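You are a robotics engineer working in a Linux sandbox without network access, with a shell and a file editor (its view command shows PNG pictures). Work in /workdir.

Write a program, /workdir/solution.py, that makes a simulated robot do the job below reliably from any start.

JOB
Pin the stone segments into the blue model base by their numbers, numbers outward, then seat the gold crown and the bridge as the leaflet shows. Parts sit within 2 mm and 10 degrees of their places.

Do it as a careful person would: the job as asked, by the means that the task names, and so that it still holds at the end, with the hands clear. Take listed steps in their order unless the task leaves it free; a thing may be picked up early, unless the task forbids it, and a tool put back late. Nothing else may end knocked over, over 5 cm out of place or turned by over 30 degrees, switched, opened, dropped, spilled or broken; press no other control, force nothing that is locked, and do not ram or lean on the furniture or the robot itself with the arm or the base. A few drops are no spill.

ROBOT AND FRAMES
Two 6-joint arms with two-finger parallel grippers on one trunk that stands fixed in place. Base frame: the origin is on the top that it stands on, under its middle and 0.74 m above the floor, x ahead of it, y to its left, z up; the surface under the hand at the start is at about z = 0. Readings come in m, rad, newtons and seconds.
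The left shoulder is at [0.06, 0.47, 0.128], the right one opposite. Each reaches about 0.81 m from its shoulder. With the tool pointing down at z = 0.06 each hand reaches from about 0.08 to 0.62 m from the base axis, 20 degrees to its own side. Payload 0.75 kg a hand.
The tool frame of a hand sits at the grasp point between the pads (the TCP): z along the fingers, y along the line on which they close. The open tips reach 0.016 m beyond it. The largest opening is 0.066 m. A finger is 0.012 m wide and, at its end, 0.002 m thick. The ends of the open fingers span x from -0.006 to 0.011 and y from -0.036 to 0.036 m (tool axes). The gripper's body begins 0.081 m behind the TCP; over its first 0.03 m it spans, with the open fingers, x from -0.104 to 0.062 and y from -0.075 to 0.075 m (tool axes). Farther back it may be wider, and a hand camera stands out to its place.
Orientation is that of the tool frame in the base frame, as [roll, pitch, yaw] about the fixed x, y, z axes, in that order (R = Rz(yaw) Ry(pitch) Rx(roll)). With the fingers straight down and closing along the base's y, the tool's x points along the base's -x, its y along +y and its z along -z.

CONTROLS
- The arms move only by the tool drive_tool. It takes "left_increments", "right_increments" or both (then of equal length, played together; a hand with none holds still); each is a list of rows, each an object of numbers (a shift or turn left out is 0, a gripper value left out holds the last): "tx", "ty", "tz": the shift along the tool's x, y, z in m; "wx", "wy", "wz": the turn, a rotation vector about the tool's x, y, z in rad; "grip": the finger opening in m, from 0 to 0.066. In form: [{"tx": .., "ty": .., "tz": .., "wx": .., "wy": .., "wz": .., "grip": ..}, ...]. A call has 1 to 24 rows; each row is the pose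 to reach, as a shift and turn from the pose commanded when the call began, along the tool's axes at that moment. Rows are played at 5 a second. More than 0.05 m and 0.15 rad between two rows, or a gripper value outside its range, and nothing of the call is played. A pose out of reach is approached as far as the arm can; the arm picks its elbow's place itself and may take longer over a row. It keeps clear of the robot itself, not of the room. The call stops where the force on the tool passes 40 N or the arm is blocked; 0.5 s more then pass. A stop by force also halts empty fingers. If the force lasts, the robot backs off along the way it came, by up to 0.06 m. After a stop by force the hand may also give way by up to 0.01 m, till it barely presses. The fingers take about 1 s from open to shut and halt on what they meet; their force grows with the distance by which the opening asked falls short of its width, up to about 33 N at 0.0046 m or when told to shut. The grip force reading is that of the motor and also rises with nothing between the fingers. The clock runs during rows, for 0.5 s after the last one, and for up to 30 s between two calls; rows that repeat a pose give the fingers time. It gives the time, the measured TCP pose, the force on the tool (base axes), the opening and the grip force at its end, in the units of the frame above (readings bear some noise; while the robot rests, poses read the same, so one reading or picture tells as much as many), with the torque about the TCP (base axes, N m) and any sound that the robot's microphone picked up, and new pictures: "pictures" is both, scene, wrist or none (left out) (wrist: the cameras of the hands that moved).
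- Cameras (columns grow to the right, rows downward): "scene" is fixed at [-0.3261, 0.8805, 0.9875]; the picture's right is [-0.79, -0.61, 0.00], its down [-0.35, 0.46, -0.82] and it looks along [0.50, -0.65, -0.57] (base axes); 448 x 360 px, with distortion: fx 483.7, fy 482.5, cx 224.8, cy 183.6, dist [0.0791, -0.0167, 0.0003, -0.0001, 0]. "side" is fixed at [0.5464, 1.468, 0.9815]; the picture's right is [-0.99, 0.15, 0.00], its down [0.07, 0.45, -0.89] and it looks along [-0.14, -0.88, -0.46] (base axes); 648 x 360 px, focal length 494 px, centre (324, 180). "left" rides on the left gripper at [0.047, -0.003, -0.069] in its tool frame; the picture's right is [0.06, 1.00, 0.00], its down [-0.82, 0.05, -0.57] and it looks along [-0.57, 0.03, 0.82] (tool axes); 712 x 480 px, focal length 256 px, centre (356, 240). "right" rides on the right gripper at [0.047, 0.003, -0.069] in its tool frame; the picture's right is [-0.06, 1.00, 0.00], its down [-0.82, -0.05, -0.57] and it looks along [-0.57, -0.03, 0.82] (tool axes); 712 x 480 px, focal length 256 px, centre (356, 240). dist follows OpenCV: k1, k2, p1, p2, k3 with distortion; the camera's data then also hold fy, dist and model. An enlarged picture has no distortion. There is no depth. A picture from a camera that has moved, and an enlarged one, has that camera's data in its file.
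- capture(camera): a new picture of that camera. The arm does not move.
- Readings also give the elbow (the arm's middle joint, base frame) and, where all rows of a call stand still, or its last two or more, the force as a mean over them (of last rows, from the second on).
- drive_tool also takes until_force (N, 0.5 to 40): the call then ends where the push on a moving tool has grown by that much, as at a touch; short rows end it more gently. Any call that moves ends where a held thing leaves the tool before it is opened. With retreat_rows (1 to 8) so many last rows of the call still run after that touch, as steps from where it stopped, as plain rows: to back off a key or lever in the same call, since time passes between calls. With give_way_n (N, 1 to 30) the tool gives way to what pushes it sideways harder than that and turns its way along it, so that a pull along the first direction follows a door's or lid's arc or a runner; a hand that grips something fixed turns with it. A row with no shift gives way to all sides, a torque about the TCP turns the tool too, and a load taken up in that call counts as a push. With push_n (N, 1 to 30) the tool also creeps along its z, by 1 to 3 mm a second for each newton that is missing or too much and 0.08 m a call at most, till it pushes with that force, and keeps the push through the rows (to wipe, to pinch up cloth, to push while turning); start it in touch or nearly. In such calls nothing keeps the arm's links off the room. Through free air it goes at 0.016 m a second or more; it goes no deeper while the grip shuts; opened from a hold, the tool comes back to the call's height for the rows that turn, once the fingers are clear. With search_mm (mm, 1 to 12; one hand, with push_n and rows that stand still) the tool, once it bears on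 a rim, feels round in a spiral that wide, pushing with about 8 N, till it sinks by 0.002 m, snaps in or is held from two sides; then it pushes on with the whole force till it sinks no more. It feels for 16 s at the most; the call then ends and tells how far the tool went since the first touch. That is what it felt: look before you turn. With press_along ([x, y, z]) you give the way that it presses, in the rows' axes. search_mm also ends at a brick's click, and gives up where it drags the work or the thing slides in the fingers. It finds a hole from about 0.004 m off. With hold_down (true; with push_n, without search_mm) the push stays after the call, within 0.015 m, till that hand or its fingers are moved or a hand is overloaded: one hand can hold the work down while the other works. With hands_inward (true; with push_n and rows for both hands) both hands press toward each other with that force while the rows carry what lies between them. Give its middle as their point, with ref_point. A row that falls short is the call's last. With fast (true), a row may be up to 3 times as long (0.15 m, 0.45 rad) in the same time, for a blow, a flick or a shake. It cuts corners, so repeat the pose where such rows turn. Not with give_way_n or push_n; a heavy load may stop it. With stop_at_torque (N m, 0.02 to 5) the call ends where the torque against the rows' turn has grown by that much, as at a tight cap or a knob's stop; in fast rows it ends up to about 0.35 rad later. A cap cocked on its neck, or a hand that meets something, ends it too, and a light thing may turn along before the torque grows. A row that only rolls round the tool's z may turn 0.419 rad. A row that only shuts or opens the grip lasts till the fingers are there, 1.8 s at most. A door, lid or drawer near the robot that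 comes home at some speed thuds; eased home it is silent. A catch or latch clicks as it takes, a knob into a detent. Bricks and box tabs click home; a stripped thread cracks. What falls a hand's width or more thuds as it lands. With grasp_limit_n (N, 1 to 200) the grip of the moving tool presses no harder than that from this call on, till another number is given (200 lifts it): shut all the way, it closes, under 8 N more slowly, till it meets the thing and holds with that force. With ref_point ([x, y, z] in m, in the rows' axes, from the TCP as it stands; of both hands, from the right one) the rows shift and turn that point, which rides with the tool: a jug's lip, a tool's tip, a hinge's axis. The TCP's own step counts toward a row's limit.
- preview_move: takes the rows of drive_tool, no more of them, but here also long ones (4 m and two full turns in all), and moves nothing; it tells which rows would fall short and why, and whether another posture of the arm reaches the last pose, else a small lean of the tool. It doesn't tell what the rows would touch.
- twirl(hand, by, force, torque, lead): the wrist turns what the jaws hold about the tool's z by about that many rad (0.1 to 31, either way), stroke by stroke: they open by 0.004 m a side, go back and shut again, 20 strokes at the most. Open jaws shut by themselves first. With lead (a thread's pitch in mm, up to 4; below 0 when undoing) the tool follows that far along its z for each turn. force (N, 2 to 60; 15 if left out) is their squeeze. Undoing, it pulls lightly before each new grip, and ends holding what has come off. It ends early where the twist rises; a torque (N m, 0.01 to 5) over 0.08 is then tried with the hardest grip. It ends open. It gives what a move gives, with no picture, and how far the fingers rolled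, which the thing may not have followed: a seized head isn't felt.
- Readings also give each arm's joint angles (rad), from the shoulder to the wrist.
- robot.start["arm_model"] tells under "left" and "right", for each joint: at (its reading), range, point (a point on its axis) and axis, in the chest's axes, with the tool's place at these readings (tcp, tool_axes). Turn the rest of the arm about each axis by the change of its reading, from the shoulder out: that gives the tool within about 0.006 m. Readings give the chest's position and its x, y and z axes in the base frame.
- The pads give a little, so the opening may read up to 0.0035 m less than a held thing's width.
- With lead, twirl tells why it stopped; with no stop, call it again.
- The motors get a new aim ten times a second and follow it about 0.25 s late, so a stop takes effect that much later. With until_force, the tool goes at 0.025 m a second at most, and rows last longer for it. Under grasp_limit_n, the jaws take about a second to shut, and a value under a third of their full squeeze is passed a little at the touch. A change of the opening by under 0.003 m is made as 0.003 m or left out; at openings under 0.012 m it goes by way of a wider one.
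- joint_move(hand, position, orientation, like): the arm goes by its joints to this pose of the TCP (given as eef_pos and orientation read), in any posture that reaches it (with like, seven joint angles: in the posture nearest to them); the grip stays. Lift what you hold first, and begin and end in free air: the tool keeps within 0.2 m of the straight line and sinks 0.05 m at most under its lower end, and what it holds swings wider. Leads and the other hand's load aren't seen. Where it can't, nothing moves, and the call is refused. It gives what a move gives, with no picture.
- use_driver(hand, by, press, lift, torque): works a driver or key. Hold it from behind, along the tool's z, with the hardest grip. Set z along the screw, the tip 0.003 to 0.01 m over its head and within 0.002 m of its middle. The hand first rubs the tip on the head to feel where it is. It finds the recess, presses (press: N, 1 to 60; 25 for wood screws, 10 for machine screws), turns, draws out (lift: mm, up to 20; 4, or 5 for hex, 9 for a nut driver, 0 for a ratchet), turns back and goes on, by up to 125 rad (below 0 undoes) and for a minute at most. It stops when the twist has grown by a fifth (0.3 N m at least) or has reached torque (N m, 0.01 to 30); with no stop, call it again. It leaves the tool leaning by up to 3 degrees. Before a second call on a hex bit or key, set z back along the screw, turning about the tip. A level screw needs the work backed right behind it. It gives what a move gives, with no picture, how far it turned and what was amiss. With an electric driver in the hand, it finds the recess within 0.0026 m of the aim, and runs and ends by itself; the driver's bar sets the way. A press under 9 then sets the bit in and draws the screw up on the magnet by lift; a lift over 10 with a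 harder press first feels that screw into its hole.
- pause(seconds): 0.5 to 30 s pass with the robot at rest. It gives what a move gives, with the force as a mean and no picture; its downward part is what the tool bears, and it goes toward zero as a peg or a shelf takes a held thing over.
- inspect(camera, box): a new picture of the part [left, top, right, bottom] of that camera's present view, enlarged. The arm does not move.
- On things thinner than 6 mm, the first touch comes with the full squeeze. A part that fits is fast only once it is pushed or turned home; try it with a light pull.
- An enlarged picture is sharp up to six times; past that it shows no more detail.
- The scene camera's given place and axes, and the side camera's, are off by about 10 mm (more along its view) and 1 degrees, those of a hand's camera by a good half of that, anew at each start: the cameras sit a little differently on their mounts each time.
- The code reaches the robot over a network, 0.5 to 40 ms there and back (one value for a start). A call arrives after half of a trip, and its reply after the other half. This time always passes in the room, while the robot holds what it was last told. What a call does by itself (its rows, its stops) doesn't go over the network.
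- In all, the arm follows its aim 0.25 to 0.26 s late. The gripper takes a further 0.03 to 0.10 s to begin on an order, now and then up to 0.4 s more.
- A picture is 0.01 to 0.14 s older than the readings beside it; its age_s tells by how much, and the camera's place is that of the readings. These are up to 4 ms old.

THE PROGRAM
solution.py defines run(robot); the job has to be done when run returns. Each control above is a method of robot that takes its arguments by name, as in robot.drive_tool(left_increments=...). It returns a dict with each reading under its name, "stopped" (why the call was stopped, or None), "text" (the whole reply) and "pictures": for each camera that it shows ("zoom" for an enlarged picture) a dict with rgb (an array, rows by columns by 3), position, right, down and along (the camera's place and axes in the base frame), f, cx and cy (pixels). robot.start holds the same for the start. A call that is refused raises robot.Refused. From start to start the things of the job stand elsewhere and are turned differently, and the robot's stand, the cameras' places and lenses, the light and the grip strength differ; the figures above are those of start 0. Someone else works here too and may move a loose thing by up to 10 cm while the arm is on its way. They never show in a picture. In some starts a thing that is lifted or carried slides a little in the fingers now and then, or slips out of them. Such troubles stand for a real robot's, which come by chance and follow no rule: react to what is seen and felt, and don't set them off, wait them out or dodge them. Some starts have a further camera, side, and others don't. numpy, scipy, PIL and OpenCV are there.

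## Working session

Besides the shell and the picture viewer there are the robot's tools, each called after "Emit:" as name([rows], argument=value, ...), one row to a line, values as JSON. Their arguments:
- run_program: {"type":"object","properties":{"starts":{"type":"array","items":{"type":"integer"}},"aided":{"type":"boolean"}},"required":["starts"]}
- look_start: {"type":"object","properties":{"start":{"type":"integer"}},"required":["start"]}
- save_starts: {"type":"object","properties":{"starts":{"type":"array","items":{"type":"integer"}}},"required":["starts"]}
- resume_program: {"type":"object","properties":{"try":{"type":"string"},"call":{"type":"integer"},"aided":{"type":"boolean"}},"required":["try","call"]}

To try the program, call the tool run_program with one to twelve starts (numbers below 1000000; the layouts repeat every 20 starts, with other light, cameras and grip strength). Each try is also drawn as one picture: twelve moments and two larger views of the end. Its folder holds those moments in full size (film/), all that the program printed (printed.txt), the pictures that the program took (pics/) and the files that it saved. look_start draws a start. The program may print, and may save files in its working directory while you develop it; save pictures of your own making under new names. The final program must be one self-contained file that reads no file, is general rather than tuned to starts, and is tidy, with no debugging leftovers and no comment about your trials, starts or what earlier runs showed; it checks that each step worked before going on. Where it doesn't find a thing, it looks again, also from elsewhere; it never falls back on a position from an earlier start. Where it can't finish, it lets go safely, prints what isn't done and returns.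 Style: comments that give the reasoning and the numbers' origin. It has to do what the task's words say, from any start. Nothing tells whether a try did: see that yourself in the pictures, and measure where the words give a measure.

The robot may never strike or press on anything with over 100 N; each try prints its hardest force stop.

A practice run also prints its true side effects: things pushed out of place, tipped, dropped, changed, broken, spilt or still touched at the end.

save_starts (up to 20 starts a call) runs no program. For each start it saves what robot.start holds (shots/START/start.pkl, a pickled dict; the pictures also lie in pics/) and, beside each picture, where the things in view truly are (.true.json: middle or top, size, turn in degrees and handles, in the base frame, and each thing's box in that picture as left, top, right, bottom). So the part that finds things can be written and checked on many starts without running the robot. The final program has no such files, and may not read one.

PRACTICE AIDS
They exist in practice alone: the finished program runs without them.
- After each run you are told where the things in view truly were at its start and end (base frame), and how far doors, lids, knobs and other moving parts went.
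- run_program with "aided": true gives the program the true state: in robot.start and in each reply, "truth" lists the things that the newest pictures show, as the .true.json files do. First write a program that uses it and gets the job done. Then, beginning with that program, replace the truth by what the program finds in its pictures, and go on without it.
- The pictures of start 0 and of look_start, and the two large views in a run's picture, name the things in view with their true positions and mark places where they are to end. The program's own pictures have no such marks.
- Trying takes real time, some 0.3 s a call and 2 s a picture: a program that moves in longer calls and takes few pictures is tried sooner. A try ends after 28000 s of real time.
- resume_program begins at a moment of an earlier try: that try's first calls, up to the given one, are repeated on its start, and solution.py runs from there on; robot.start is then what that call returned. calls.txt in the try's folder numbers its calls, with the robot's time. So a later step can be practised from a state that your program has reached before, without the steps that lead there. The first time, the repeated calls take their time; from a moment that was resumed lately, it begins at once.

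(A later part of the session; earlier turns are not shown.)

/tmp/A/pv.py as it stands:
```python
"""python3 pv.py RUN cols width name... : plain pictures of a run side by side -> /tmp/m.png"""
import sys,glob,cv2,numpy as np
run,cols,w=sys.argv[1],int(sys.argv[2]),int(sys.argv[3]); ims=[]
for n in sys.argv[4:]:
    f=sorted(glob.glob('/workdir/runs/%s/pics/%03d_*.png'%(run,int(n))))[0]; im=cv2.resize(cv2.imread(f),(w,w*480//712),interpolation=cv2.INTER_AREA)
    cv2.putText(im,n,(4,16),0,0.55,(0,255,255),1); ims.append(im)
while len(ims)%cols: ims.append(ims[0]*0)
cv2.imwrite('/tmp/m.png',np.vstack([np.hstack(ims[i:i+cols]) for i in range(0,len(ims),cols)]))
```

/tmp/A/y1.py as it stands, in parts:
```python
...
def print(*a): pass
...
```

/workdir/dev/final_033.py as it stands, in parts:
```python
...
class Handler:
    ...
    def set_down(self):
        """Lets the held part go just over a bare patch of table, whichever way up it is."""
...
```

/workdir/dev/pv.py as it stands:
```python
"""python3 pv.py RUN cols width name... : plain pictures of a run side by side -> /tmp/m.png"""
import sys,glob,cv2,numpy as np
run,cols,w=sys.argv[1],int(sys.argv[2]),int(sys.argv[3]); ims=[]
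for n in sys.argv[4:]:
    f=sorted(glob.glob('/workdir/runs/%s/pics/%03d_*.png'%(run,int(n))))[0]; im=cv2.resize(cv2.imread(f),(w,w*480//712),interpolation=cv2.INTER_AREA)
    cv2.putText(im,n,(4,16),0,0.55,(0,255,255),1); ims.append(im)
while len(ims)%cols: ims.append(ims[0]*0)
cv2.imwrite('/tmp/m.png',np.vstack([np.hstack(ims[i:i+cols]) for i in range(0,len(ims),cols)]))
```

View /tmp/m.png

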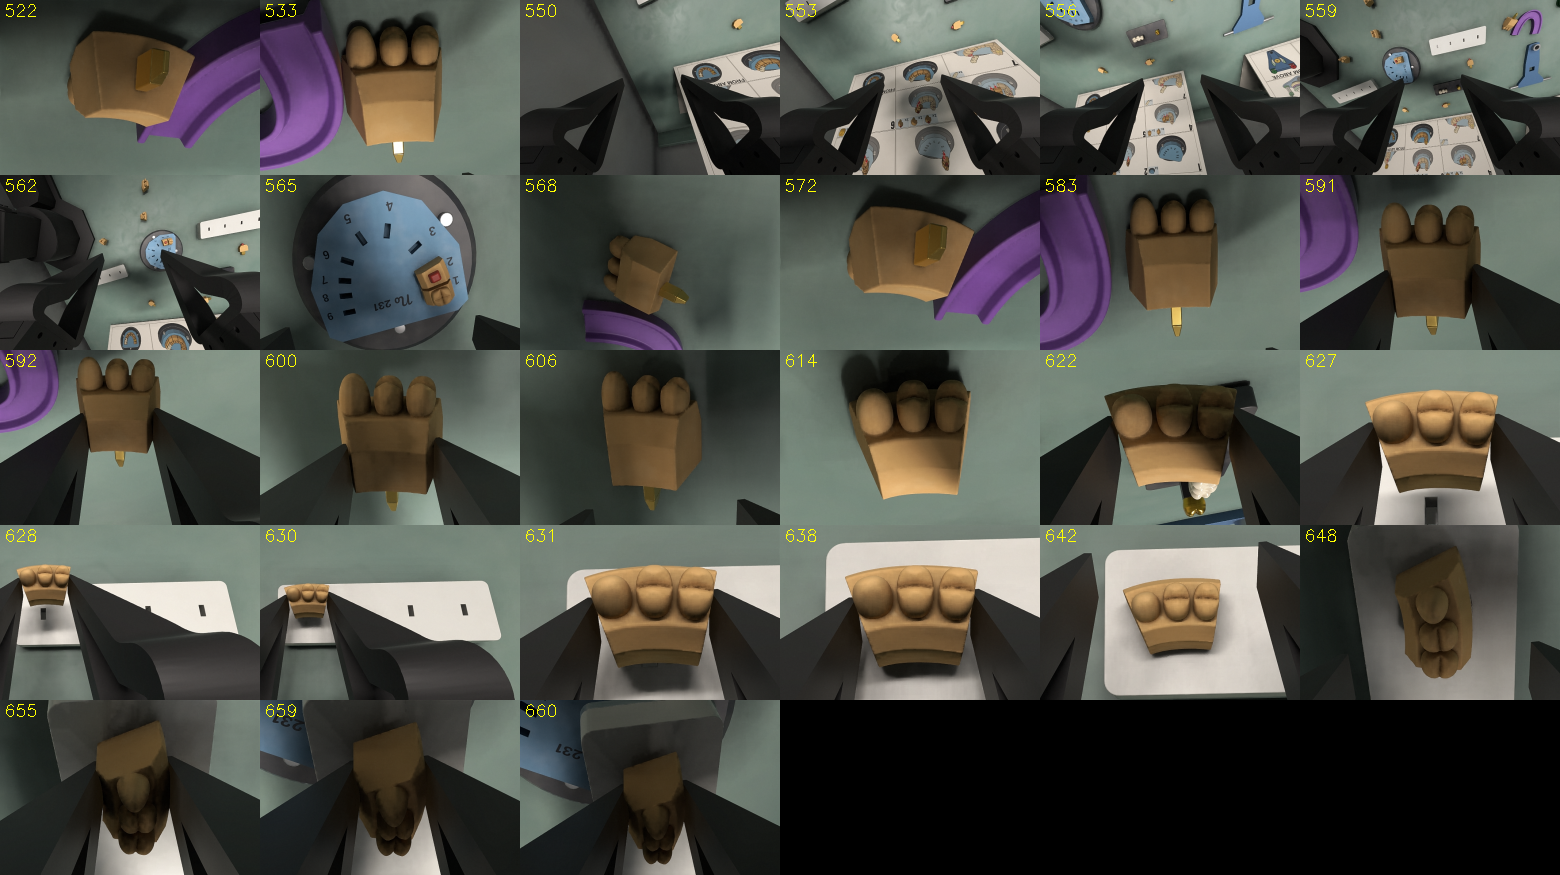

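```bash
cd /workdir/dev; python3 pv.py 033_start127 6 260 $(ls ../runs/033_start127/pics/*.png | sed 's/.*\///' | awk -F_ '$1>=642 && $1<=730 {printf "%s ", $1}'); python3 - <<'E'
import cv2,numpy as np
a=[cv2.imread('/workdir/runs/033_start127/film/'+n) for n in ('06_601s.png','07_830s.png','08_1021s.png')]
print(a[0].shape)
cv2.imwrite('/tmp/m2.png',np.hstack([cv2.resize(x[int(x.shape[0]*.35):int(x.shape[0]*.85),int(x.shape[1]*.3):int(x.shape[1]*.8)],None,fx=2.2,fy=2.2,interpolation=cv2.INTER_CUBIC) for x in a]))
E
sed -n 640,670p ../runs/033_start127/calls.txt | tr '\n' ';'
```

```text
(400, 640, 3)
640 838.4 s inspect;641 838.4 s inspect;642 840.2 s drive_tool;643 840.2 s inspect;644 840.3 s inspect;645 841.7 s drive_tool;646 843.0 s drive_tool;647 844.3 s drive_tool;648 844.3 s inspect;649 845.5 s drive_tool;650 847.4 s drive_tool;651 847.5 s preview_move;652 852.0 s drive_tool;653 853.5 s drive_tool;654 853.5 s inspect;655 853.6 s inspect;656 855.9 s preview_move;657 855.9 s preview_move;658 857.6 s drive_tool;659 857.6 s preview_move;660 861.8 s drive_tool;661 861.8 s inspect;662 863.5 s drive_tool;663 864.8 s drive_tool;664 866.1 s drive_tool;665 867.4 s drive_tool;666 868.9 s drive_tool;667 870.2 s drive_tool;668 871.7 s drive_tool;669 873.6 s drive_tool;670 873.6 s inspect;
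```

View /tmp/m.png

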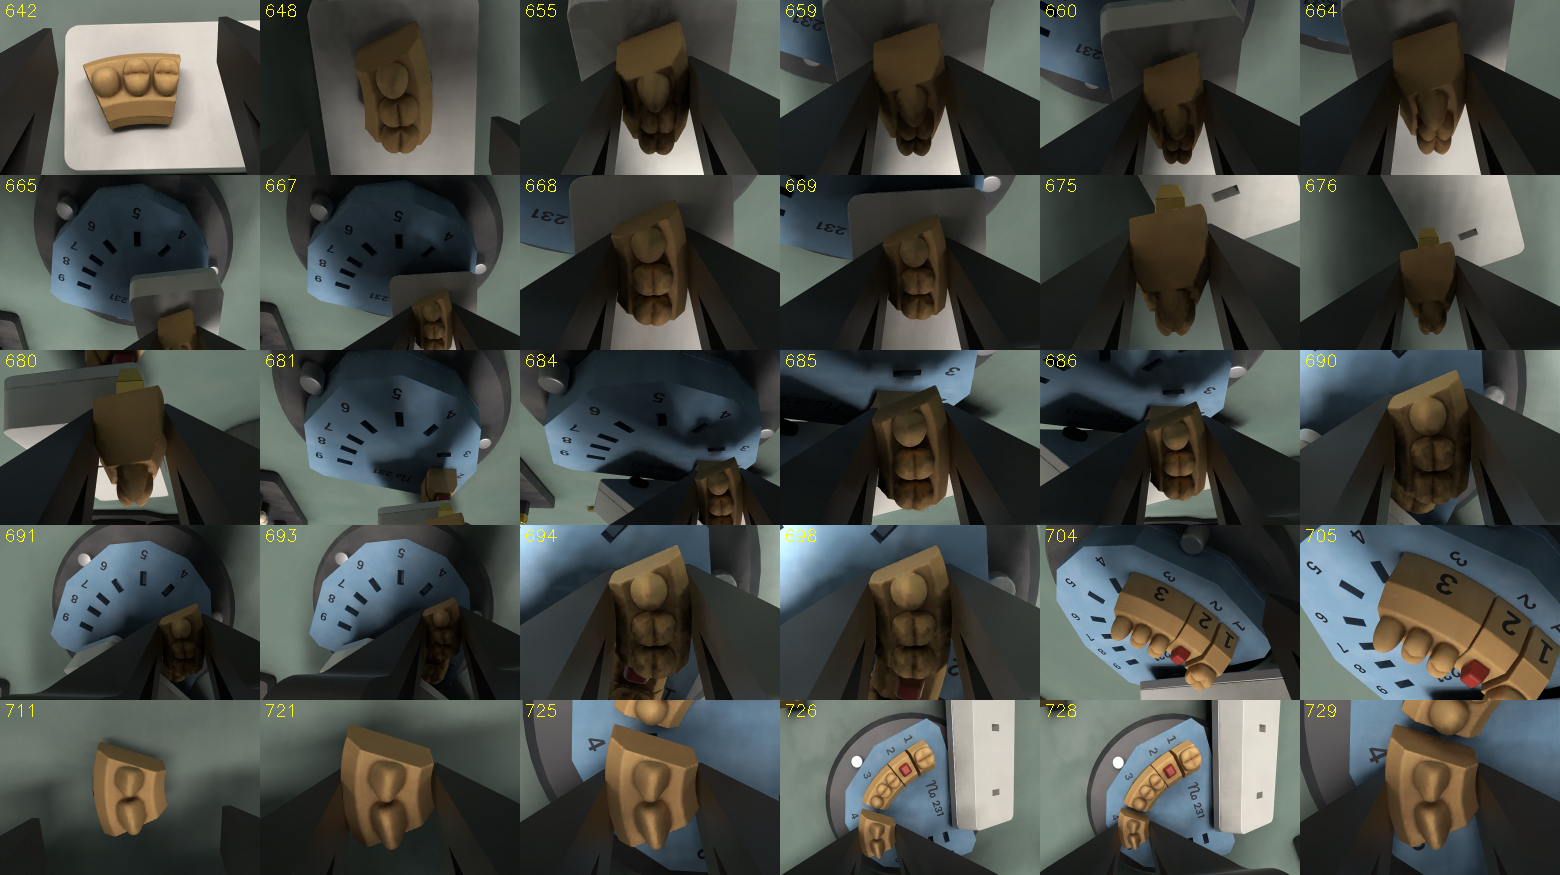

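View /tmp/m2.png

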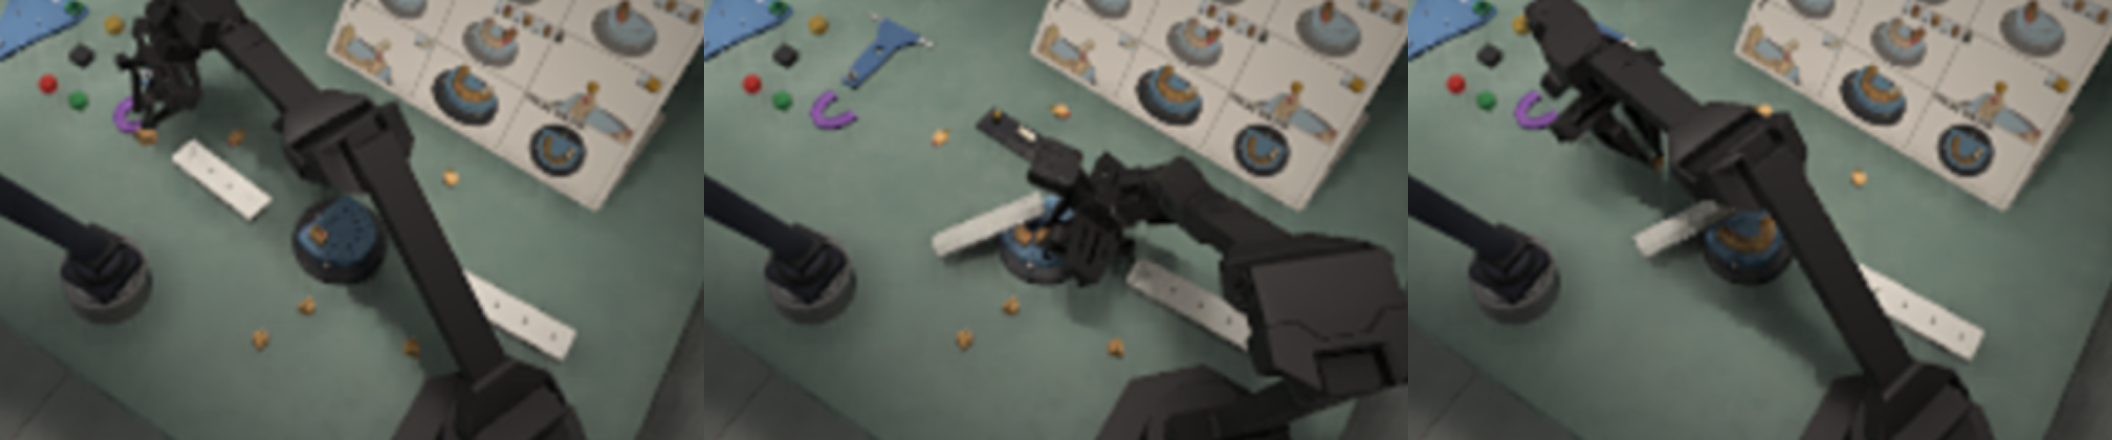

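```bash
cd /workdir/dev
ls ../runs/033_start130/pics/*.png | sed 's/.*\///' | awk -F_ '$1>=600 {printf "%s ", $1 substr($2,1,1)}'; echo; python3 pv.py 033_start130 7 225 $(ls ../runs/033_start130/pics/*.png | sed 's/.*\///' | awk -F_ '$1>=600 && $1<=800 {printf "%s ", $1}')
```

```text
1001z 1007z 1008z 1012z 1013z 1014z 1015z 1016z 1017z 1018z 1019z 1023z 1024z 1027z 1028z 1031z 1032z 1033z 1034z 1035z 1036z 1039z 1040z 1041z 1042z 600z 608z 611z 618z 624z 629z 630z 632z 633z 641z 647z 648z 656z 662z 668z 669z 671z 672z 676z 682z 683z 689z 694z 698z 699z 701z 702z 719z 720z 736z 737z 752z 754z 755z 762r 765r 768r 771r 774z 778z 779z 781z 782z 794z 795z 807z 808z 819z 820z 827r 830r 833r 837r 840z 850r 853r 856r 859r 862z 865z 869r 872r 875r 878r 881r 885z 888z 891r 894r 897r 900r 903r 906z 909z 912r 915r 918r 921r 924z 927z 930r 933r 936r 940r 943z 946z 950r 953r 956r 959r 962r 965z 968z 971z 974z 980z 989z 993z 994z 996z 997z 
```

View /tmp/m.png

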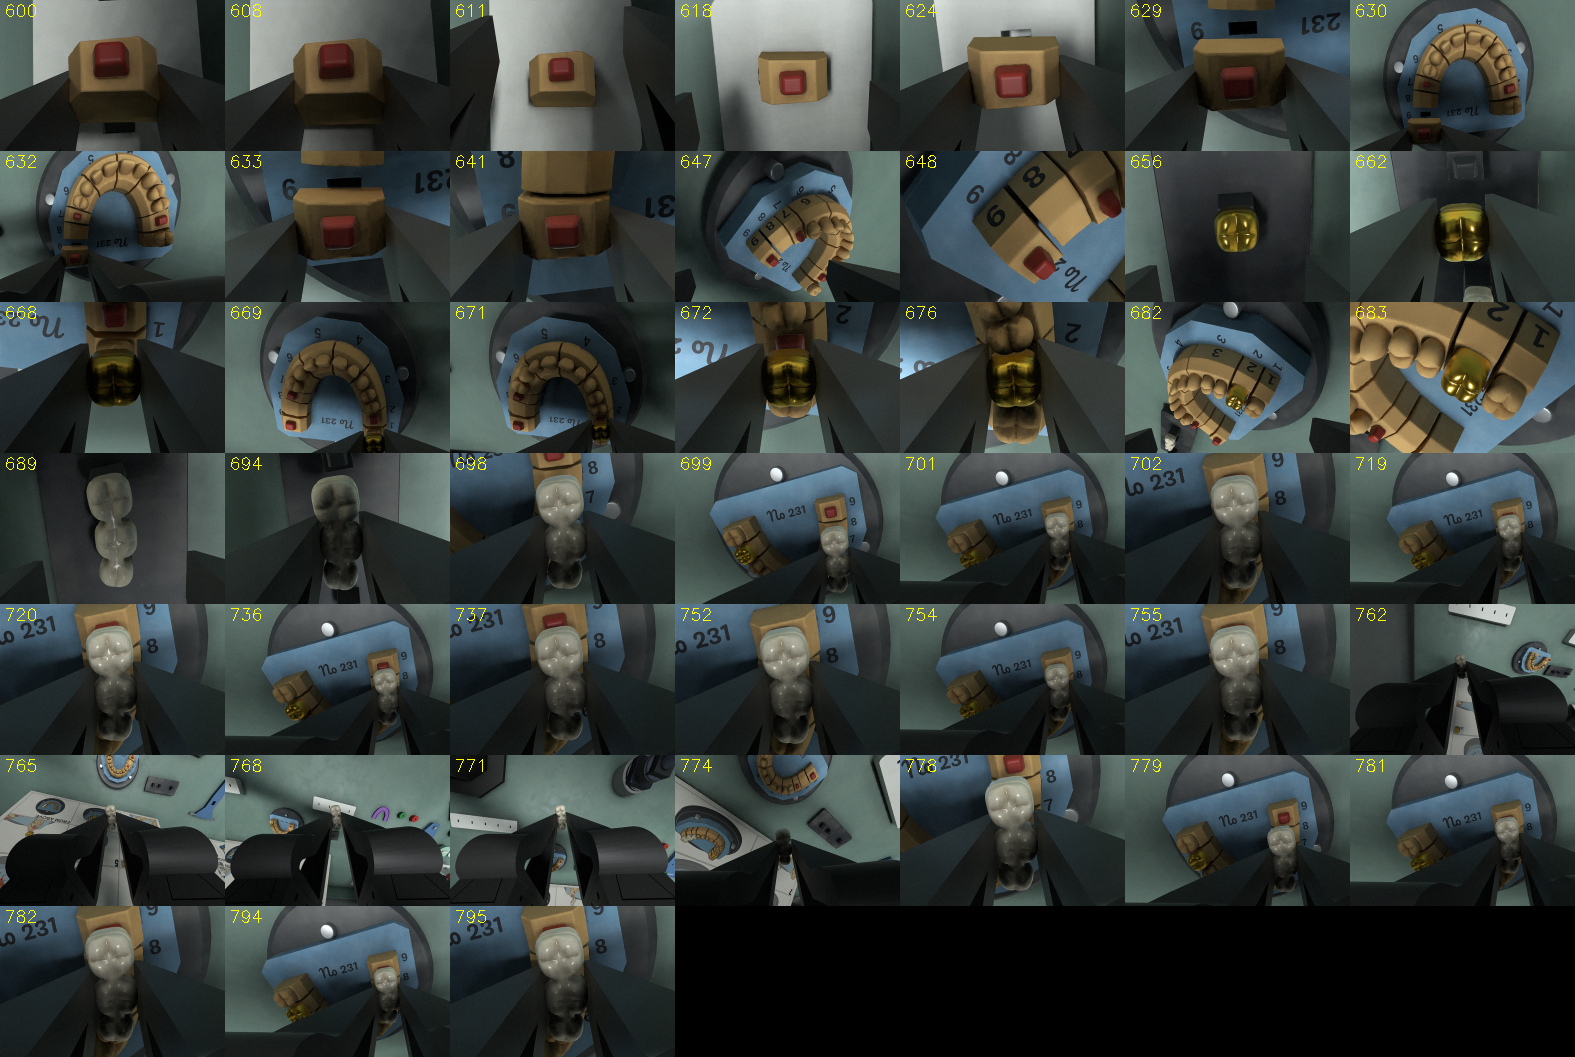

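```bash
cd /workdir/dev; cat build.py; cat y1.py; cat xdev.py | head -120; python3 build.py xdev.py y1.py; cat off.py
```

```text
import sys,glob,os,re
d=os.path.dirname(os.path.abspath(__file__))
src=''.join(open(f).read() for f in sorted(glob.glob(d+'/src/*.py')))
open(d+'/lib.py','w').write(src+'\ndef dev(*a): print(*a)\ndef devfit(*a): pass\ndef snapshot(*a): pass\n')
if len(sys.argv)>1:
    if sys.argv[1]=='final': src=''.join(l for l in src.splitlines(True) if not l.rstrip().endswith('# dev'))
    extra=''.join('\n\n'+open(f).read() for f in sys.argv[1:] if f!='final')
    open(d+'/../solution.py','w').write(src+extra)
_run=run
_init=Job.__init__
def init(self,robot): _init(self,robot); DEV['job']=self
Job.__init__=init
_print=print
def print(*a): pass
def finish():
    J=DEV.pop('job'); save(J.scout); _print(len(J.checked),'checked;',sum('TROUBLE' in l for l in DEV['lines']),'troubles')
def run(robot):
    try: _run(Tap(robot))
    except Exception: dev(traceback.format_exc()[-700:])
    finally: finish()
import pickle, time, traceback
np.set_printoptions(precision=2, suppress=True, linewidth=200)
DEV=dict(lines=[],pics=[],fits=[],calls=0,time=0,truth={},truths=[])
def fmt(T): return '(%.1f %.1f %.1f | %.1f %.1f %.1f)'%(*(T[:3,3]*1000),*Rotation.from_matrix(T[:3,:3]).as_euler('xyz',degrees=True))
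def dev(*a): DEV['lines'].append('%4d %4.0fs p%d '%(DEV['calls'],DEV['time'],len(DEV['pics'])-1)+' '.join(map(str,a)))
def shape_name(s):
    for k,v in [*PARTS.items(),('base',model_with(())),('BASE',BASE),('rack0',RACKS[0]),('rack1',RACKS[1]),('stand',STAND),('spot',SPOT)]:
        if v is s: return k
    return 'base' if s.lofts[0].paint=='blue' else 'hand'
def devfit(picture,shape,prior,fit,blockers):
    DEV['fits'].append(dict(pic=len(DEV['pics'])-1,shape=shape_name(shape),prior=(prior.pose,prior.cov),fit=(fit.pose,fit.cov,fit.match,fit.count),blockers=[(shape_name(b.shape),b.pose) for b in blockers]))
    dev('    fit',shape_name(shape),'m%.2f n%d'%(fit.match,fit.count),fmt(inverse(prior.pose)@fit.pose))
_look=Arm.look
def look(self,points=None):
    p=_look(self,points)
    DEV['pics'].append(dict(jpg=cv2.imencode('.jpg',p.raw,[1,96,cv2.IMWRITE_JPEG_SAMPLING_FACTOR,cv2.IMWRITE_JPEG_SAMPLING_FACTOR_444])[1],f=p.f,cx=p.centre[0]+.5,cy=p.centre[1]+.5,reading=p.reading,opening=p.opening,pose=p.pose,hand=p.hand,call=DEV['calls']))
    return p
Arm.look=look
class Tap:
    def __init__(s,R): s.R=R; s.Refused=R.Refused; s.start=R.start; s.take(R.start)
    def take(s,r):
        DEV['time']=r.get('time_s',DEV['time'])
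        if r.get('truth'): DEV['truths'].append((DEV['calls'],r['truth']))
        if r.get('sound') or r.get('sounds'): dev('SOUND',r.get('sound') or r.get('sounds'))
        return r
    def __getattr__(s,n):
        def call(**k):
            DEV['calls']+=1
            if DEV['calls']>DEV.get('limit',1e9): raise RuntimeError('limit')
            return s.take(getattr(s.R,n)(**k))
        return call
def save(scout):
    A=scout.arm; S=scout.scene
    DEV.update(given=A.given_camera,camera=A.camera,offsets=A.offsets,tint=scout.tint,wall=S.wall,free=S.free,things=[(shape_name(t.shape),t.pose,t.shape.corners) for t in S.things])
    pickle.dump(DEV,open('log.pkl','wb')); open('dev.txt','w').write('\n'.join(DEV['lines'])+'\n')
import io, base64, zlib
def known_objects():
    K={('s',k):v for k,v in [*PARTS.items(),('base',model_with(())),('BASE',BASE),('rack0',RACKS[0]),('rack1',RACKS[1]),('stand',STAND),('spot',SPOT)]}
    K.update({('c',c.__name__):c for c in (Scout,Handler,Mover,Arm,Scene,Part,Thing,Fit,Shape,Loft,Place,Picture)}); 
    if 'Job' in globals(): K['c','Job']=Job
    return K
def snapshot(obj,tag):
    ids={id(v):k for k,v in known_objects().items()}
    class P(pickle.Pickler):
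        def persistent_id(s,o):
            if isinstance(o,Tap): return ('robot',0)
            if isinstance(o,ConvexHull): return ('none',0)
            if isinstance(o,np.ndarray) and o.dtype==np.uint8 and o.size>100000: return ('img',o.shape)
            return ids.get(id(o))
    b=io.BytesIO(); P(b).dump(obj); DEV.setdefault('snaps',{})[DEV['calls']]=(tag,zlib.compress(b.getvalue())); dev('SNAP',tag)
def restore(text,robot):
    K=known_objects()
    class U(pickle.Unpickler):
        def persistent_load(s,k): return robot if k[0]=='robot' else None if k[0]=='none' else np.zeros(k[1],np.uint8) if k[0]=='img' else K[k]
    return U(io.BytesIO(zlib.decompress(base64.b64decode(text)))).load()
_follow=Arm.follow
def follow(self,legs,pace=0.04,learn=True):
    r0,a0,l0=self.reading,self.aim,self.learnt.copy()
    try: _follow(self,legs,pace,learn)
    finally: DEV.setdefault('moves',[]).append(dict(call=DEV['calls'],start=r0,aim0=a0,path=np.vstack(legs)-self.offsets,end=self.reading,aim=self.aim,learnt=l0,learn=learn,pace=pace,force=self.reply['right_ft_force'],grip=self.grip))
Arm.follow=follow
"""offline access to snapshots"""
from dbg import *
import lib
exec(open('/workdir/dev/xdev.py').read().split('_look=Arm.look')[0].replace('def fmt','def _fmt').replace('def dev(','def _dev(').replace('def devfit(','def _devfit('))
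_x=open('/workdir/dev/xdev.py').read(); exec('class Tap: pass\n'+_x[_x.index('import io, base64'):_x.index('_follow=Arm.follow')])
def snap(run,call=None,tag=None):
    D=load_run(run)
    if call is None: call=[k for k,v in D['snaps'].items() if v[0]==tag][0]
    return restore(base64.b64encode(D['snaps'][call][1]),None)
```

Emit:
run_program(starts=[127,130,132,138], aided=true)

```text
start 127: the program ran to its end; ended at 1092 s after 916 calls; force stops 0; side effects: none; picture: runs/034_start127/film.png
truly, at the start (base frame, m): blue model base middle [0.198, -0.199, 0.015], turned -13.0 degrees; molar segment middle [0.03, -0.309, 0.004], turned -71.0 degrees; crown die middle [0.301, -0.285, 0.005], turned -69.0 degrees; three-tooth segment middle [0.188, 0.1, 0.009], turned 50.0 degrees; left incisor segment middle [0.036, -0.192, 0.018], turned -7.0 degrees; right incisor segment middle [0.098, -0.216, 0.018], turned 168.0 degrees; canine segment middle [0.119, -0.34, 0.018], turned 40.0 degrees; premolar die middle [0.259, -0.001, 0.003], turned 90.0 degrees; gap segment middle [0.306, -0.351, 0.005], turned 133.0 degrees; bridge die middle [0.381, -0.111, 0.005], turned -178.0 degrees; porcelain bridge middle [0.311, -0.102, 0.026], turned -95.0 degrees; incisal pin middle [0.39, 0.512, 0.049], turned -90.0 degrees; leaflet middle [0.558, 0.375, 0.133], turned -90.0 degrees; post rack middle [0.389, 0.56, 0.012], turned -90.0 degrees; green upper model middle [0.293, 0.505, 0.014], turned -90.0 degrees; articulator frame middle [0.257, 0.375, 0.011], turned -90.0 degrees
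truly, at the end (base frame, m): blue model base middle [0.198, -0.199, 0.015], turned -13.0 degrees; molar segment middle [0.176, -0.177, 0.036], turned -99.0 degrees; crown die middle [0.175, -0.187, 0.035], turned -93.0 degrees; three-tooth segment middle [0.177, -0.204, 0.037], turned -76.0 degrees; left incisor segment middle [0.186, -0.218, 0.037], turned -35.0 degrees; right incisor segment middle [0.2, -0.222, 0.037], turned 6.0 degrees; canine segment middle [0.213, -0.216, 0.037], turned 44.0 degrees; premolar die middle [0.22, -0.207, 0.035], turned 57.0 degrees; gap segment middle [0.224, -0.199, 0.032], turned 66.0 degrees; bridge die middle [0.228, -0.189, 0.035], turned 73.0 degrees; gold crown middle [0.175, -0.187, 0.05], turned -93.0 degrees; porcelain bridge middle [0.224, -0.198, 0.05], turned 66.0 degrees; incisal pin middle [0.39, 0.512, 0.049], turned -90.0 degrees; die rack middle [0.218, -0.394, 0.009], turned -89.0 degrees; leaflet middle [0.523, -0.24, 0.133], turned -96.0 degrees; leaflet middle [0.558, 0.375, 0.133], turned -90.0 degrees
11 checked; 0 troubles

start 130: the program ran to its end; ended at 897 s after 676 calls; force stops 0; side effects: none; picture: runs/034_start130/film.png
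truly, at the start (base frame, m): blue model base middle [0.317, -0.189, 0.015], turned 87.0 degrees; molar segment middle [0.16, -0.292, 0.004], turned -72.0 degrees; crown die middle [0.391, -0.34, 0.005], turned 98.0 degrees; three-tooth segment middle [0.155, 0.062, 0.018], turned -123.0 degrees; left incisor segment middle [0.145, 0.004, 0.018], turned 37.0 degrees; right incisor segment middle [0.227, -0.252, 0.018], turned 56.0 degrees; canine segment middle [0.102, -0.306, 0.018], turned -50.0 degrees; premolar die middle [0.318, 0.034, 0.003], turned 77.0 degrees; gap segment middle [0.279, -0.391, 0.004], turned -110.0 degrees; bridge die middle [0.197, -0.204, 0.005], turned -160.0 degrees; gold crown middle [0.331, -0.015, 0.026], turned -84.0 degrees; porcelain bridge middle [0.336, -0.065, 0.026], turned -84.0 degrees; incisal pin middle [0.39, 0.512, 0.049], turned -90.0 degrees; leaflet middle [0.558, 0.375, 0.133], turned -90.0 degrees; post rack middle [0.389, 0.56, 0.012], turned -90.0 degrees; green upper model middle [0.293, 0.505, 0.014], turned -90.0 degrees
truly, at the end (base frame, m): blue model base middle [0.317, -0.189, 0.015], turned 87.0 degrees; molar segment middle [0.299, -0.215, 0.036], turned 1.0 degrees; crown die middle [0.31, -0.214, 0.035], turned 7.0 degrees; three-tooth segment middle [0.325, -0.209, 0.037], turned 28.0 degrees; left incisor segment middle [0.338, -0.198, 0.037], turned 65.0 degrees; right incisor segment middle [0.339, -0.183, 0.037], turned 106.0 degrees; canine segment middle [0.331, -0.172, 0.037], turned 143.0 degrees; premolar die middle [0.321, -0.166, 0.035], turned 157.0 degrees; gap segment middle [0.313, -0.163, 0.032], turned 166.0 degrees; bridge die middle [0.303, -0.161, 0.035], turned 173.0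 degrees; gold crown middle [0.31, -0.214, 0.05], turned 7.0 degrees; porcelain bridge middle [0.311, -0.163, 0.05], turned 166.0 degrees; die rack middle [0.231, -0.4, 0.009], turned -85.0 degrees; incisal pin middle [0.39, 0.512, 0.049], turned -90.0 degrees; leaflet middle [0.531, -0.211, 0.133], turned -89.0 degrees; leaflet middle [0.558, 0.375, 0.133], turned -90.0 degrees
11 checked; 0 troubles

start 132: the program ran to its end; ended at 1014 s after 773 calls; force stops 0; side effects: none; picture: runs/034_start132/film.png
truly, at the start (base frame, m): blue model base middle [0.249, -0.21, 0.015], turned -90.0 degrees; molar segment middle [0.286, -0.294, 0.004], turned -100.0 degrees; crown die middle [0.297, -0.383, 0.005], turned 111.0 degrees; three-tooth segment middle [0.085, 0.014, 0.018], turned 45.0 degrees; left incisor segment middle [0.022, -0.173, 0.018], turned 82.0 degrees; right incisor segment middle [0.15, -0.296, 0.018], turned 165.0 degrees; canine segment middle [0.28, -0.331, 0.018], turned 104.0 degrees; premolar die middle [0.464, -0.094, 0.003], turned -175.0 degrees; gap segment middle [0.099, -0.306, 0.005], turned -26.0 degrees; bridge die middle [0.35, -0.247, 0.005], turned 26.0 degrees; porcelain bridge middle [0.321, -0.022, 0.026], turned -82.0 degrees; incisal pin middle [0.39, 0.512, 0.049], turned -90.0 degrees; leaflet middle [0.558, 0.375, 0.133], turned -90.0 degrees; post rack middle [0.389, 0.56, 0.012], turned -90.0 degrees; die rack middle [0.219, -0.395, 0.009], turned -90.0 degrees; green upper model middle [0.293, 0.505, 0.014], turned -90.0 degrees
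truly, at the end (base frame, m): blue model base middle [0.249, -0.21, 0.015], turned -90.0 degrees; molar segment middle [0.265, -0.183, 0.036], turned -176.0 degrees; crown die middle [0.255, -0.185, 0.035], turned -169.0 degrees; three-tooth segment middle [0.239, -0.19, 0.037], turned -149.0 degrees; left incisor segment middle [0.227, -0.202, 0.037], turned -111.0 degrees; right incisor segment middle [0.227, -0.217, 0.037], turned -71.0 degrees; canine segment middle [0.236, -0.228, 0.037], turned -34.0 degrees; premolar die middle [0.246, -0.233, 0.035], turned -20.0 degrees; gap segment middle [0.254, -0.235, 0.032], turned -11.0 degrees; bridge die middle [0.264, -0.236, 0.035], turned -5.0 degrees; gold crown middle [0.255, -0.184, 0.05], turned -169.0 degrees; porcelain bridge middle [0.256, -0.235, 0.05], turned -10.0 degrees; incisal pin middle [0.39, 0.512, 0.049], turned -90.0 degrees; die rack middle [0.219, -0.395, 0.009], turned -90.0 degrees; leaflet middle [0.516, -0.349, 0.133], turned -92.0 degrees; leaflet middle [0.558, 0.375, 0.133], turned -90.0 degrees
11 checked; 1 troubles

start 138: the program ran to its end; ended at 923 s after 703 calls; force stops 0; side effects: none; picture: runs/034_start138/film.png
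truly, at the start (base frame, m): blue model base middle [0.31, -0.197, 0.015], turned -81.0 degrees; molar segment middle [0.208, -0.271, 0.004], turned -8.0 degrees; crown die middle [0.404, -0.492, 0.005], turned 171.0 degrees; three-tooth segment middle [0.22, 0.018, 0.018], turned -155.0 degrees; left incisor segment middle [0.169, -0.196, 0.018], turned 109.0 degrees; right incisor segment middle [0.416, -0.278, 0.018], turned -124.0 degrees; canine segment middle [0.408, -0.341, 0.018], turned 125.0 degrees; premolar die middle [0.216, -0.183, 0.003], turned -49.0 degrees; gap segment middle [0.194, -0.361, 0.005], turned -22.0 degrees; bridge die middle [0.231, 0.106, 0.008], turned 77.0 degrees; gold crown middle [0.352, 0.012, 0.026], turned -72.0 degrees; porcelain bridge middle [0.368, -0.035, 0.026], turned -72.0 degrees; incisal pin middle [0.44, 0.512, 0.049], turned -90.0 degrees; green upper model middle [0.343, 0.505, 0.014], turned -90.0 degrees; die rack middle [0.269, -0.395, 0.009], turned -90.0 degrees; post rack middle [0.439, 0.56, 0.012], turned -90.0 degrees
truly, at the end (base frame, m): blue model base middle [0.31, -0.197, 0.015], turned -81.0 degrees; molar segment middle [0.322, -0.168, 0.036], turned -166.0 degrees; crown die middle [0.312, -0.171, 0.035], turned -160.0 degrees; three-tooth segment middle [0.298, -0.179, 0.037], turned -143.0 degrees; left incisor segment middle [0.288, -0.193, 0.037], turned -103.0 degrees; right incisor segment middle [0.29, -0.207, 0.037], turned -61.0 degrees; canine segment middle [0.3, -0.217, 0.037], turned -24.0 degrees; premolar die middle [0.311, -0.22, 0.035], turned -10.0 degrees; gap segment middle [0.319, -0.221, 0.032], turned -2.0 degrees; bridge die middle [0.33, -0.221, 0.035], turned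 5.0 degrees; gold crown middle [0.312, -0.172, 0.05], turned -161.0 degrees; porcelain bridge middle [0.321, -0.221, 0.05], turned -1.0 degrees; die rack middle [0.266, -0.395, 0.009], turned -91.0 degrees; incisal pin middle [0.44, 0.512, 0.049], turned -90.0 degrees; leaflet middle [0.548, -0.154, 0.133], turned -92.0 degrees; die rack middle [0.269, -0.035, 0.009], turned -90.0 degrees
11 checked; 0 troubles
```

```bash
cd /workdir/dev; cat src/e_vision.py; cat dbg.py; cat ../runs/033_start130/pics/694_zoom.json | head -c 900
```

```text
# ---------------------------------------------------------------------------
# Pictures, and fitting a model's edges to them
# ---------------------------------------------------------------------------

class Picture:
    """A picture of the hand camera and the camera's pose (x right, y down, z along)."""

    def __init__(self, data, pose):
        self.raw = data["rgb"]  # dev
        self.rgb = cv2.GaussianBlur(data["rgb"].astype(np.float32), (0, 0), 0.8)
        self.size = np.array(self.rgb.shape[1::-1])
        self.f, self.centre = data["f"], np.array([data["cx"], data["cy"]]) - 0.5
        self.pose = pose

    @property
    def eye(self):
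        return self.pose[:3, 3]

    def pixels(self, points):
        local = (points - self.eye) @ self.pose[:3, :3]
        return self.centre + self.f * local[..., :2] / np.maximum(local[..., 2:], 1e-3)

    def rays(self, pixels):
        flat = (np.asarray(pixels, float) - self.centre) / self.f
        return np.concatenate([flat, np.ones_like(flat[..., :1])], -1) @ self.pose[:3, :3].T

    def at_height(self, pixels, height):
        rays = self.rays(pixels)
        return self.eye + rays * (height - self.eye[2]) / np.minimum(rays[..., 2:], -1e-3)

    def scale_at(self, point):
        """Pixels per metre at a point."""
        return self.f / ((point - self.eye) @ self.pose[:3, 2])

    def holds(self, pixels, border=0):
        return ((pixels >= border) & (pixels <= self.size - 1 - border)).all(-1)


def sample(image, pixels):
    pixels = pixels.astype(np.float32)
    return cv2.remap(image, pixels[..., 0], pixels[..., 1], cv2.INTER_LINEAR, borderMode=cv2.BORDER_REPLICATE)


def spread(distance, angle):
    """A pose's covariance from standard deviations (each one number, or one per axis)."""
    return np.diag(np.concatenate([np.broadcast_to(distance, 3), np.broadcast_to(angle, 3)]) ** 2)


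@dataclass
class Fit:
    """A pose with its covariance; `match` is the share of the model's edges that were found."""
    pose: np.ndarray
    cov: np.ndarray
    match: float = 0.0
    count: int = 0


def hidden(picture, points, blockers):
    """Which points lie behind, or within half a millimetre of, any of some Things."""
    behind = np.zeros(len(points), bool)
    for blocker in blockers:
        back = inverse(blocker.pose)
        for loft in blocker.shape.lofts:
            behind |= hidden_by(loft, carry(back, picture.eye), carry(back, points), 0.5 * MM)
    return behind


class EdgeSearch:
    """The colour steps in a picture across the edges that a shape shows in a pose."""

    def __init__(self, picture, shape, pose, blockers):
        shown, across = shape.shown_edges(carry(inverse(pose), picture.eye))
        points = carry(pose, shape.points[shown])
        keep = picture.holds(picture.pixels(points), 3) & ~hidden(picture, points, blockers)
        self.picture, self.shown = picture, shown[keep]
        self.local, self.trust = shape.points[self.shown], shape.trust[self.shown]
        self.pixels = picture.pixels(points[keep])
        sight = unit(points[keep] - picture.eye)
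        across = across[keep] @ pose[:3, :3].T
        across -= sight * (across * sight).sum(1, keepdims=True)
        self.normals = unit((across @ picture.pose[:3, :3])[:, :2])

    def scan(self, reach):
        """Finds the steps within so many pixels of each sample."""
        steps = np.arange(-reach - 2, reach + 3.0)
        line = self.pixels[:, None] + steps[:, None] * self.normals[:, None]
        along = (self.normals[:, ::-1] * (1, -1))[:, None]
        colour = sum(sample(self.picture.rgb, line + k * along) for k in (-2, 0, 2)) / 3
        slope = np.linalg.norm(colour[:, 2:] - colour[:, :-2], axis=2)
        before, here, after = slope[:, :-2], slope[:, 1:-1], slope[:, 2:]
        # A step counts in full from about a tenth of the brightness on; 2 grey levels are grain.
        contrast = np.maximum(here - 2, 0) / (colour[:, 2:-2].mean(2) + 15)
        self.strength = np.where((here >= before) & (here > after), contrast / (contrast + 0.08), 0)
        peak = 0.5 * (before - after) / np.minimum(before - 2 * here + after, -1e-6)
        self.offsets = steps[2:-2] + np.clip(peak, -1, 1)

    def motion(self, pose):
        """How far each sample lies across its edge in a pose, and the Jacobian of that."""
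        picture = self.picture
        points = carry(pose, self.local)
        pixels = picture.pixels(points)
        depth = (points - picture.eye) @ picture.pose[:3, 2]
        inward = -(self.normals * (pixels - picture.centre)).sum(1)
        pull = np.column_stack([picture.f * self.normals, inward]) / depth[:, None] @ picture.pose[:3, :3].T
        return ((pixels - self.pixels) * self.normals).sum(1), np.hstack([pull, np.cross(points - pose[:3, 3], pull)])

    def nearest(self, moved, width):
        """For each sample, the way to the best step about so many pixels off, and its weight."""
        miss = self.offsets - moved[:, None]
        worth = self.strength * np.exp(-0.5 * (miss / width) ** 2)
        best = worth.argmax(1)
        rows = np.arange(len(best))
        return miss[rows, best], worth[rows, best]

    def contrasts(self, pose, slides):
        """How strong the steps are within 0.6 mm of the samples (0 to 1), for each of some shifts of the pose."""
        pixels = self.picture.pixels(carry(pose, self.local) + slides[:, None])
        across = 0.6 * MM * self.picture.scale_at(pose[:3, 3]) * self.normals
        one, other = (sample(self.picture.rgb, pixels + side * across) for side in (1, -1))
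        contrast = np.linalg.norm(one - other, axis=2) / ((one + other).mean(2) / 2 + 15)
        return contrast / (contrast + 0.15) @ self.trust / self.trust.sum()

    def best_slide(self, reach):
        """The shift in the picture that lays the most samples on steps."""
        blur = max(1.0, reach / 12)
        worth = cv2.GaussianBlur(self.strength.astype(np.float32), (0, 0), blur, sigmaY=0.01)
        grid = np.arange(-reach, reach + 0.1, blur)
        slides = np.array([s for s in product(grid, grid) if np.hypot(*s) <= reach])
        column = np.round(slides @ self.normals.T).astype(int) + reach
        total = worth[np.arange(len(worth)), column] @ self.trust
        return slides[np.argmax(total * np.exp(-0.15 * (slides ** 2).sum(1) / reach ** 2))]


def fit_edges(picture, shape, prior, blockers=(), start=None, width=None):
    """The likeliest pose of a shape, given a prior Fit and the edges in a picture.

    Blockers are the Things that may stand in front of it. The search begins at `start`
    and so many pixels wide, if these are given; else as the prior tells.
    """
    pose = prior.pose if start is None else start
    knowledge = np.linalg.inv(prior.cov)
    scale = picture.scale_at(pose[:3, 3])
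    # Edges are found to half a pixel, and the models hold to about 0.08 mm.
    noise = np.hypot(0.5, 0.08 * MM * scale)
    cov = prior.cov
    for _ in range(3):
        search = EdgeSearch(picture, shape, pose, blockers)
        if len(search.shown) < 12:
            return Fit(prior.pose, prior.cov)
        moved, jacobian = search.motion(pose)
        if width is None:
            doubt = np.sqrt(np.einsum("ni,ij,nj->n", jacobian, cov, jacobian)).mean()
            width = np.clip(doubt, 2 * noise, 30)
            if start is None and doubt > 3 * noise:
                reach = int(min(3 * doubt, 90))
                search.scan(reach)
                slide = picture.pose[:3, :2] @ search.best_slide(reach) / scale
                pose = nudged(pose, np.r_[slide, 0, 0, 0])
                width = max(0.35 * width, 2 * noise)
                continue
        search.scan(int(3 * width + 2))
        for _ in range(7):
            moved, jacobian = search.motion(pose)
            miss, worth = search.nearest(moved, width)
            # Neighbouring samples share their errors, so a whole outline counts as about 40.
            weight = worth * search.trust / np.hypot(noise, 0.3 * width) ** 2 * min(0.3, 80 / len(miss))
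            cov = np.linalg.inv(knowledge + jacobian.T @ (weight[:, None] * jacobian))
            pose = nudged(pose, cov @ (jacobian.T @ (weight * miss) + knowledge @ step_between(pose, prior.pose)))
            width = max(0.8 * width, 1.5 * noise)
    worth = search.nearest(search.motion(pose)[0], 1.5 * noise)[1]
    return Fit(pose, cov, np.average(np.minimum(worth / 0.4, 1), weights=search.trust), len(worth))
from lib import *
import pickle, json, glob, time
from mont import mont
np.set_printoptions(precision=3, suppress=True, linewidth=200)
def given_pose(c):
    M=np.stack([c['right'],c['down'],c['along']],1); u,s,vt=np.linalg.svd(M); T=np.eye(4); T[:3,:3]=u@vt; T[:3,3]=c['position']; return T
def tool_of(r):
    T=shift(*r['right_eef_pos']); T[:3,:3]=Rotation.from_euler('xyz',r['right_orientation']).as_matrix(); return T
def show(pic,gamma=0.75):
    im=pic.rgb/max(np.percentile(pic.rgb,99.5),30); return np.ascontiguousarray((255*np.clip(im,0,1)**gamma).astype(np.uint8)[...,::-1])
def draw(im,pic,shape,pose,blockers=(),col=(255,0,0)):
    s=EdgeSearch(pic,shape,pose,blockers)
    for u in s.pixels: cv2.circle(im,(int(round(u[0]*4)),int(round(u[1]*4))),4,col,-1,cv2.LINE_AA,2)
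    return im
def fmt(T): return '(%7.1f %7.1f %6.1f | %6.1f %6.1f %6.1f)'%(*(T[:3,3]*1000),*Rotation.from_matrix(T[:3,:3]).as_euler('xyz',degrees=True))
def load_run(pat):
    D=pickle.load(open(sorted(glob.glob(f'/workdir/runs/{pat}/log.pkl'))[-1],'rb')); return D
def pic_of(l,D,offsets=None,camera=None):
    offsets=D.get('offsets',np.zeros(6)) if offsets is None else offsets; camera=D.get('camera',D['given']) if camera is None else camera
    p=Picture(l,link_poses(l['reading']+offsets)[3]@camera); p.reading=l['reading']; p.opening=l['opening']; p.hand=link_poses(l['reading']+offsets)[3]; return p
{"position": [0.3367, -0.0956, 0.1342], "right": [-0.9925, -0.1051, -0.0632], "down": [-0.1226, 0.8477, 0.5161], "along": [-0.0006, 0.5198, -0.8542], "f": 1191.9, "cx": 376.9, "cy": 456.4, "age_s": 0.046}
```

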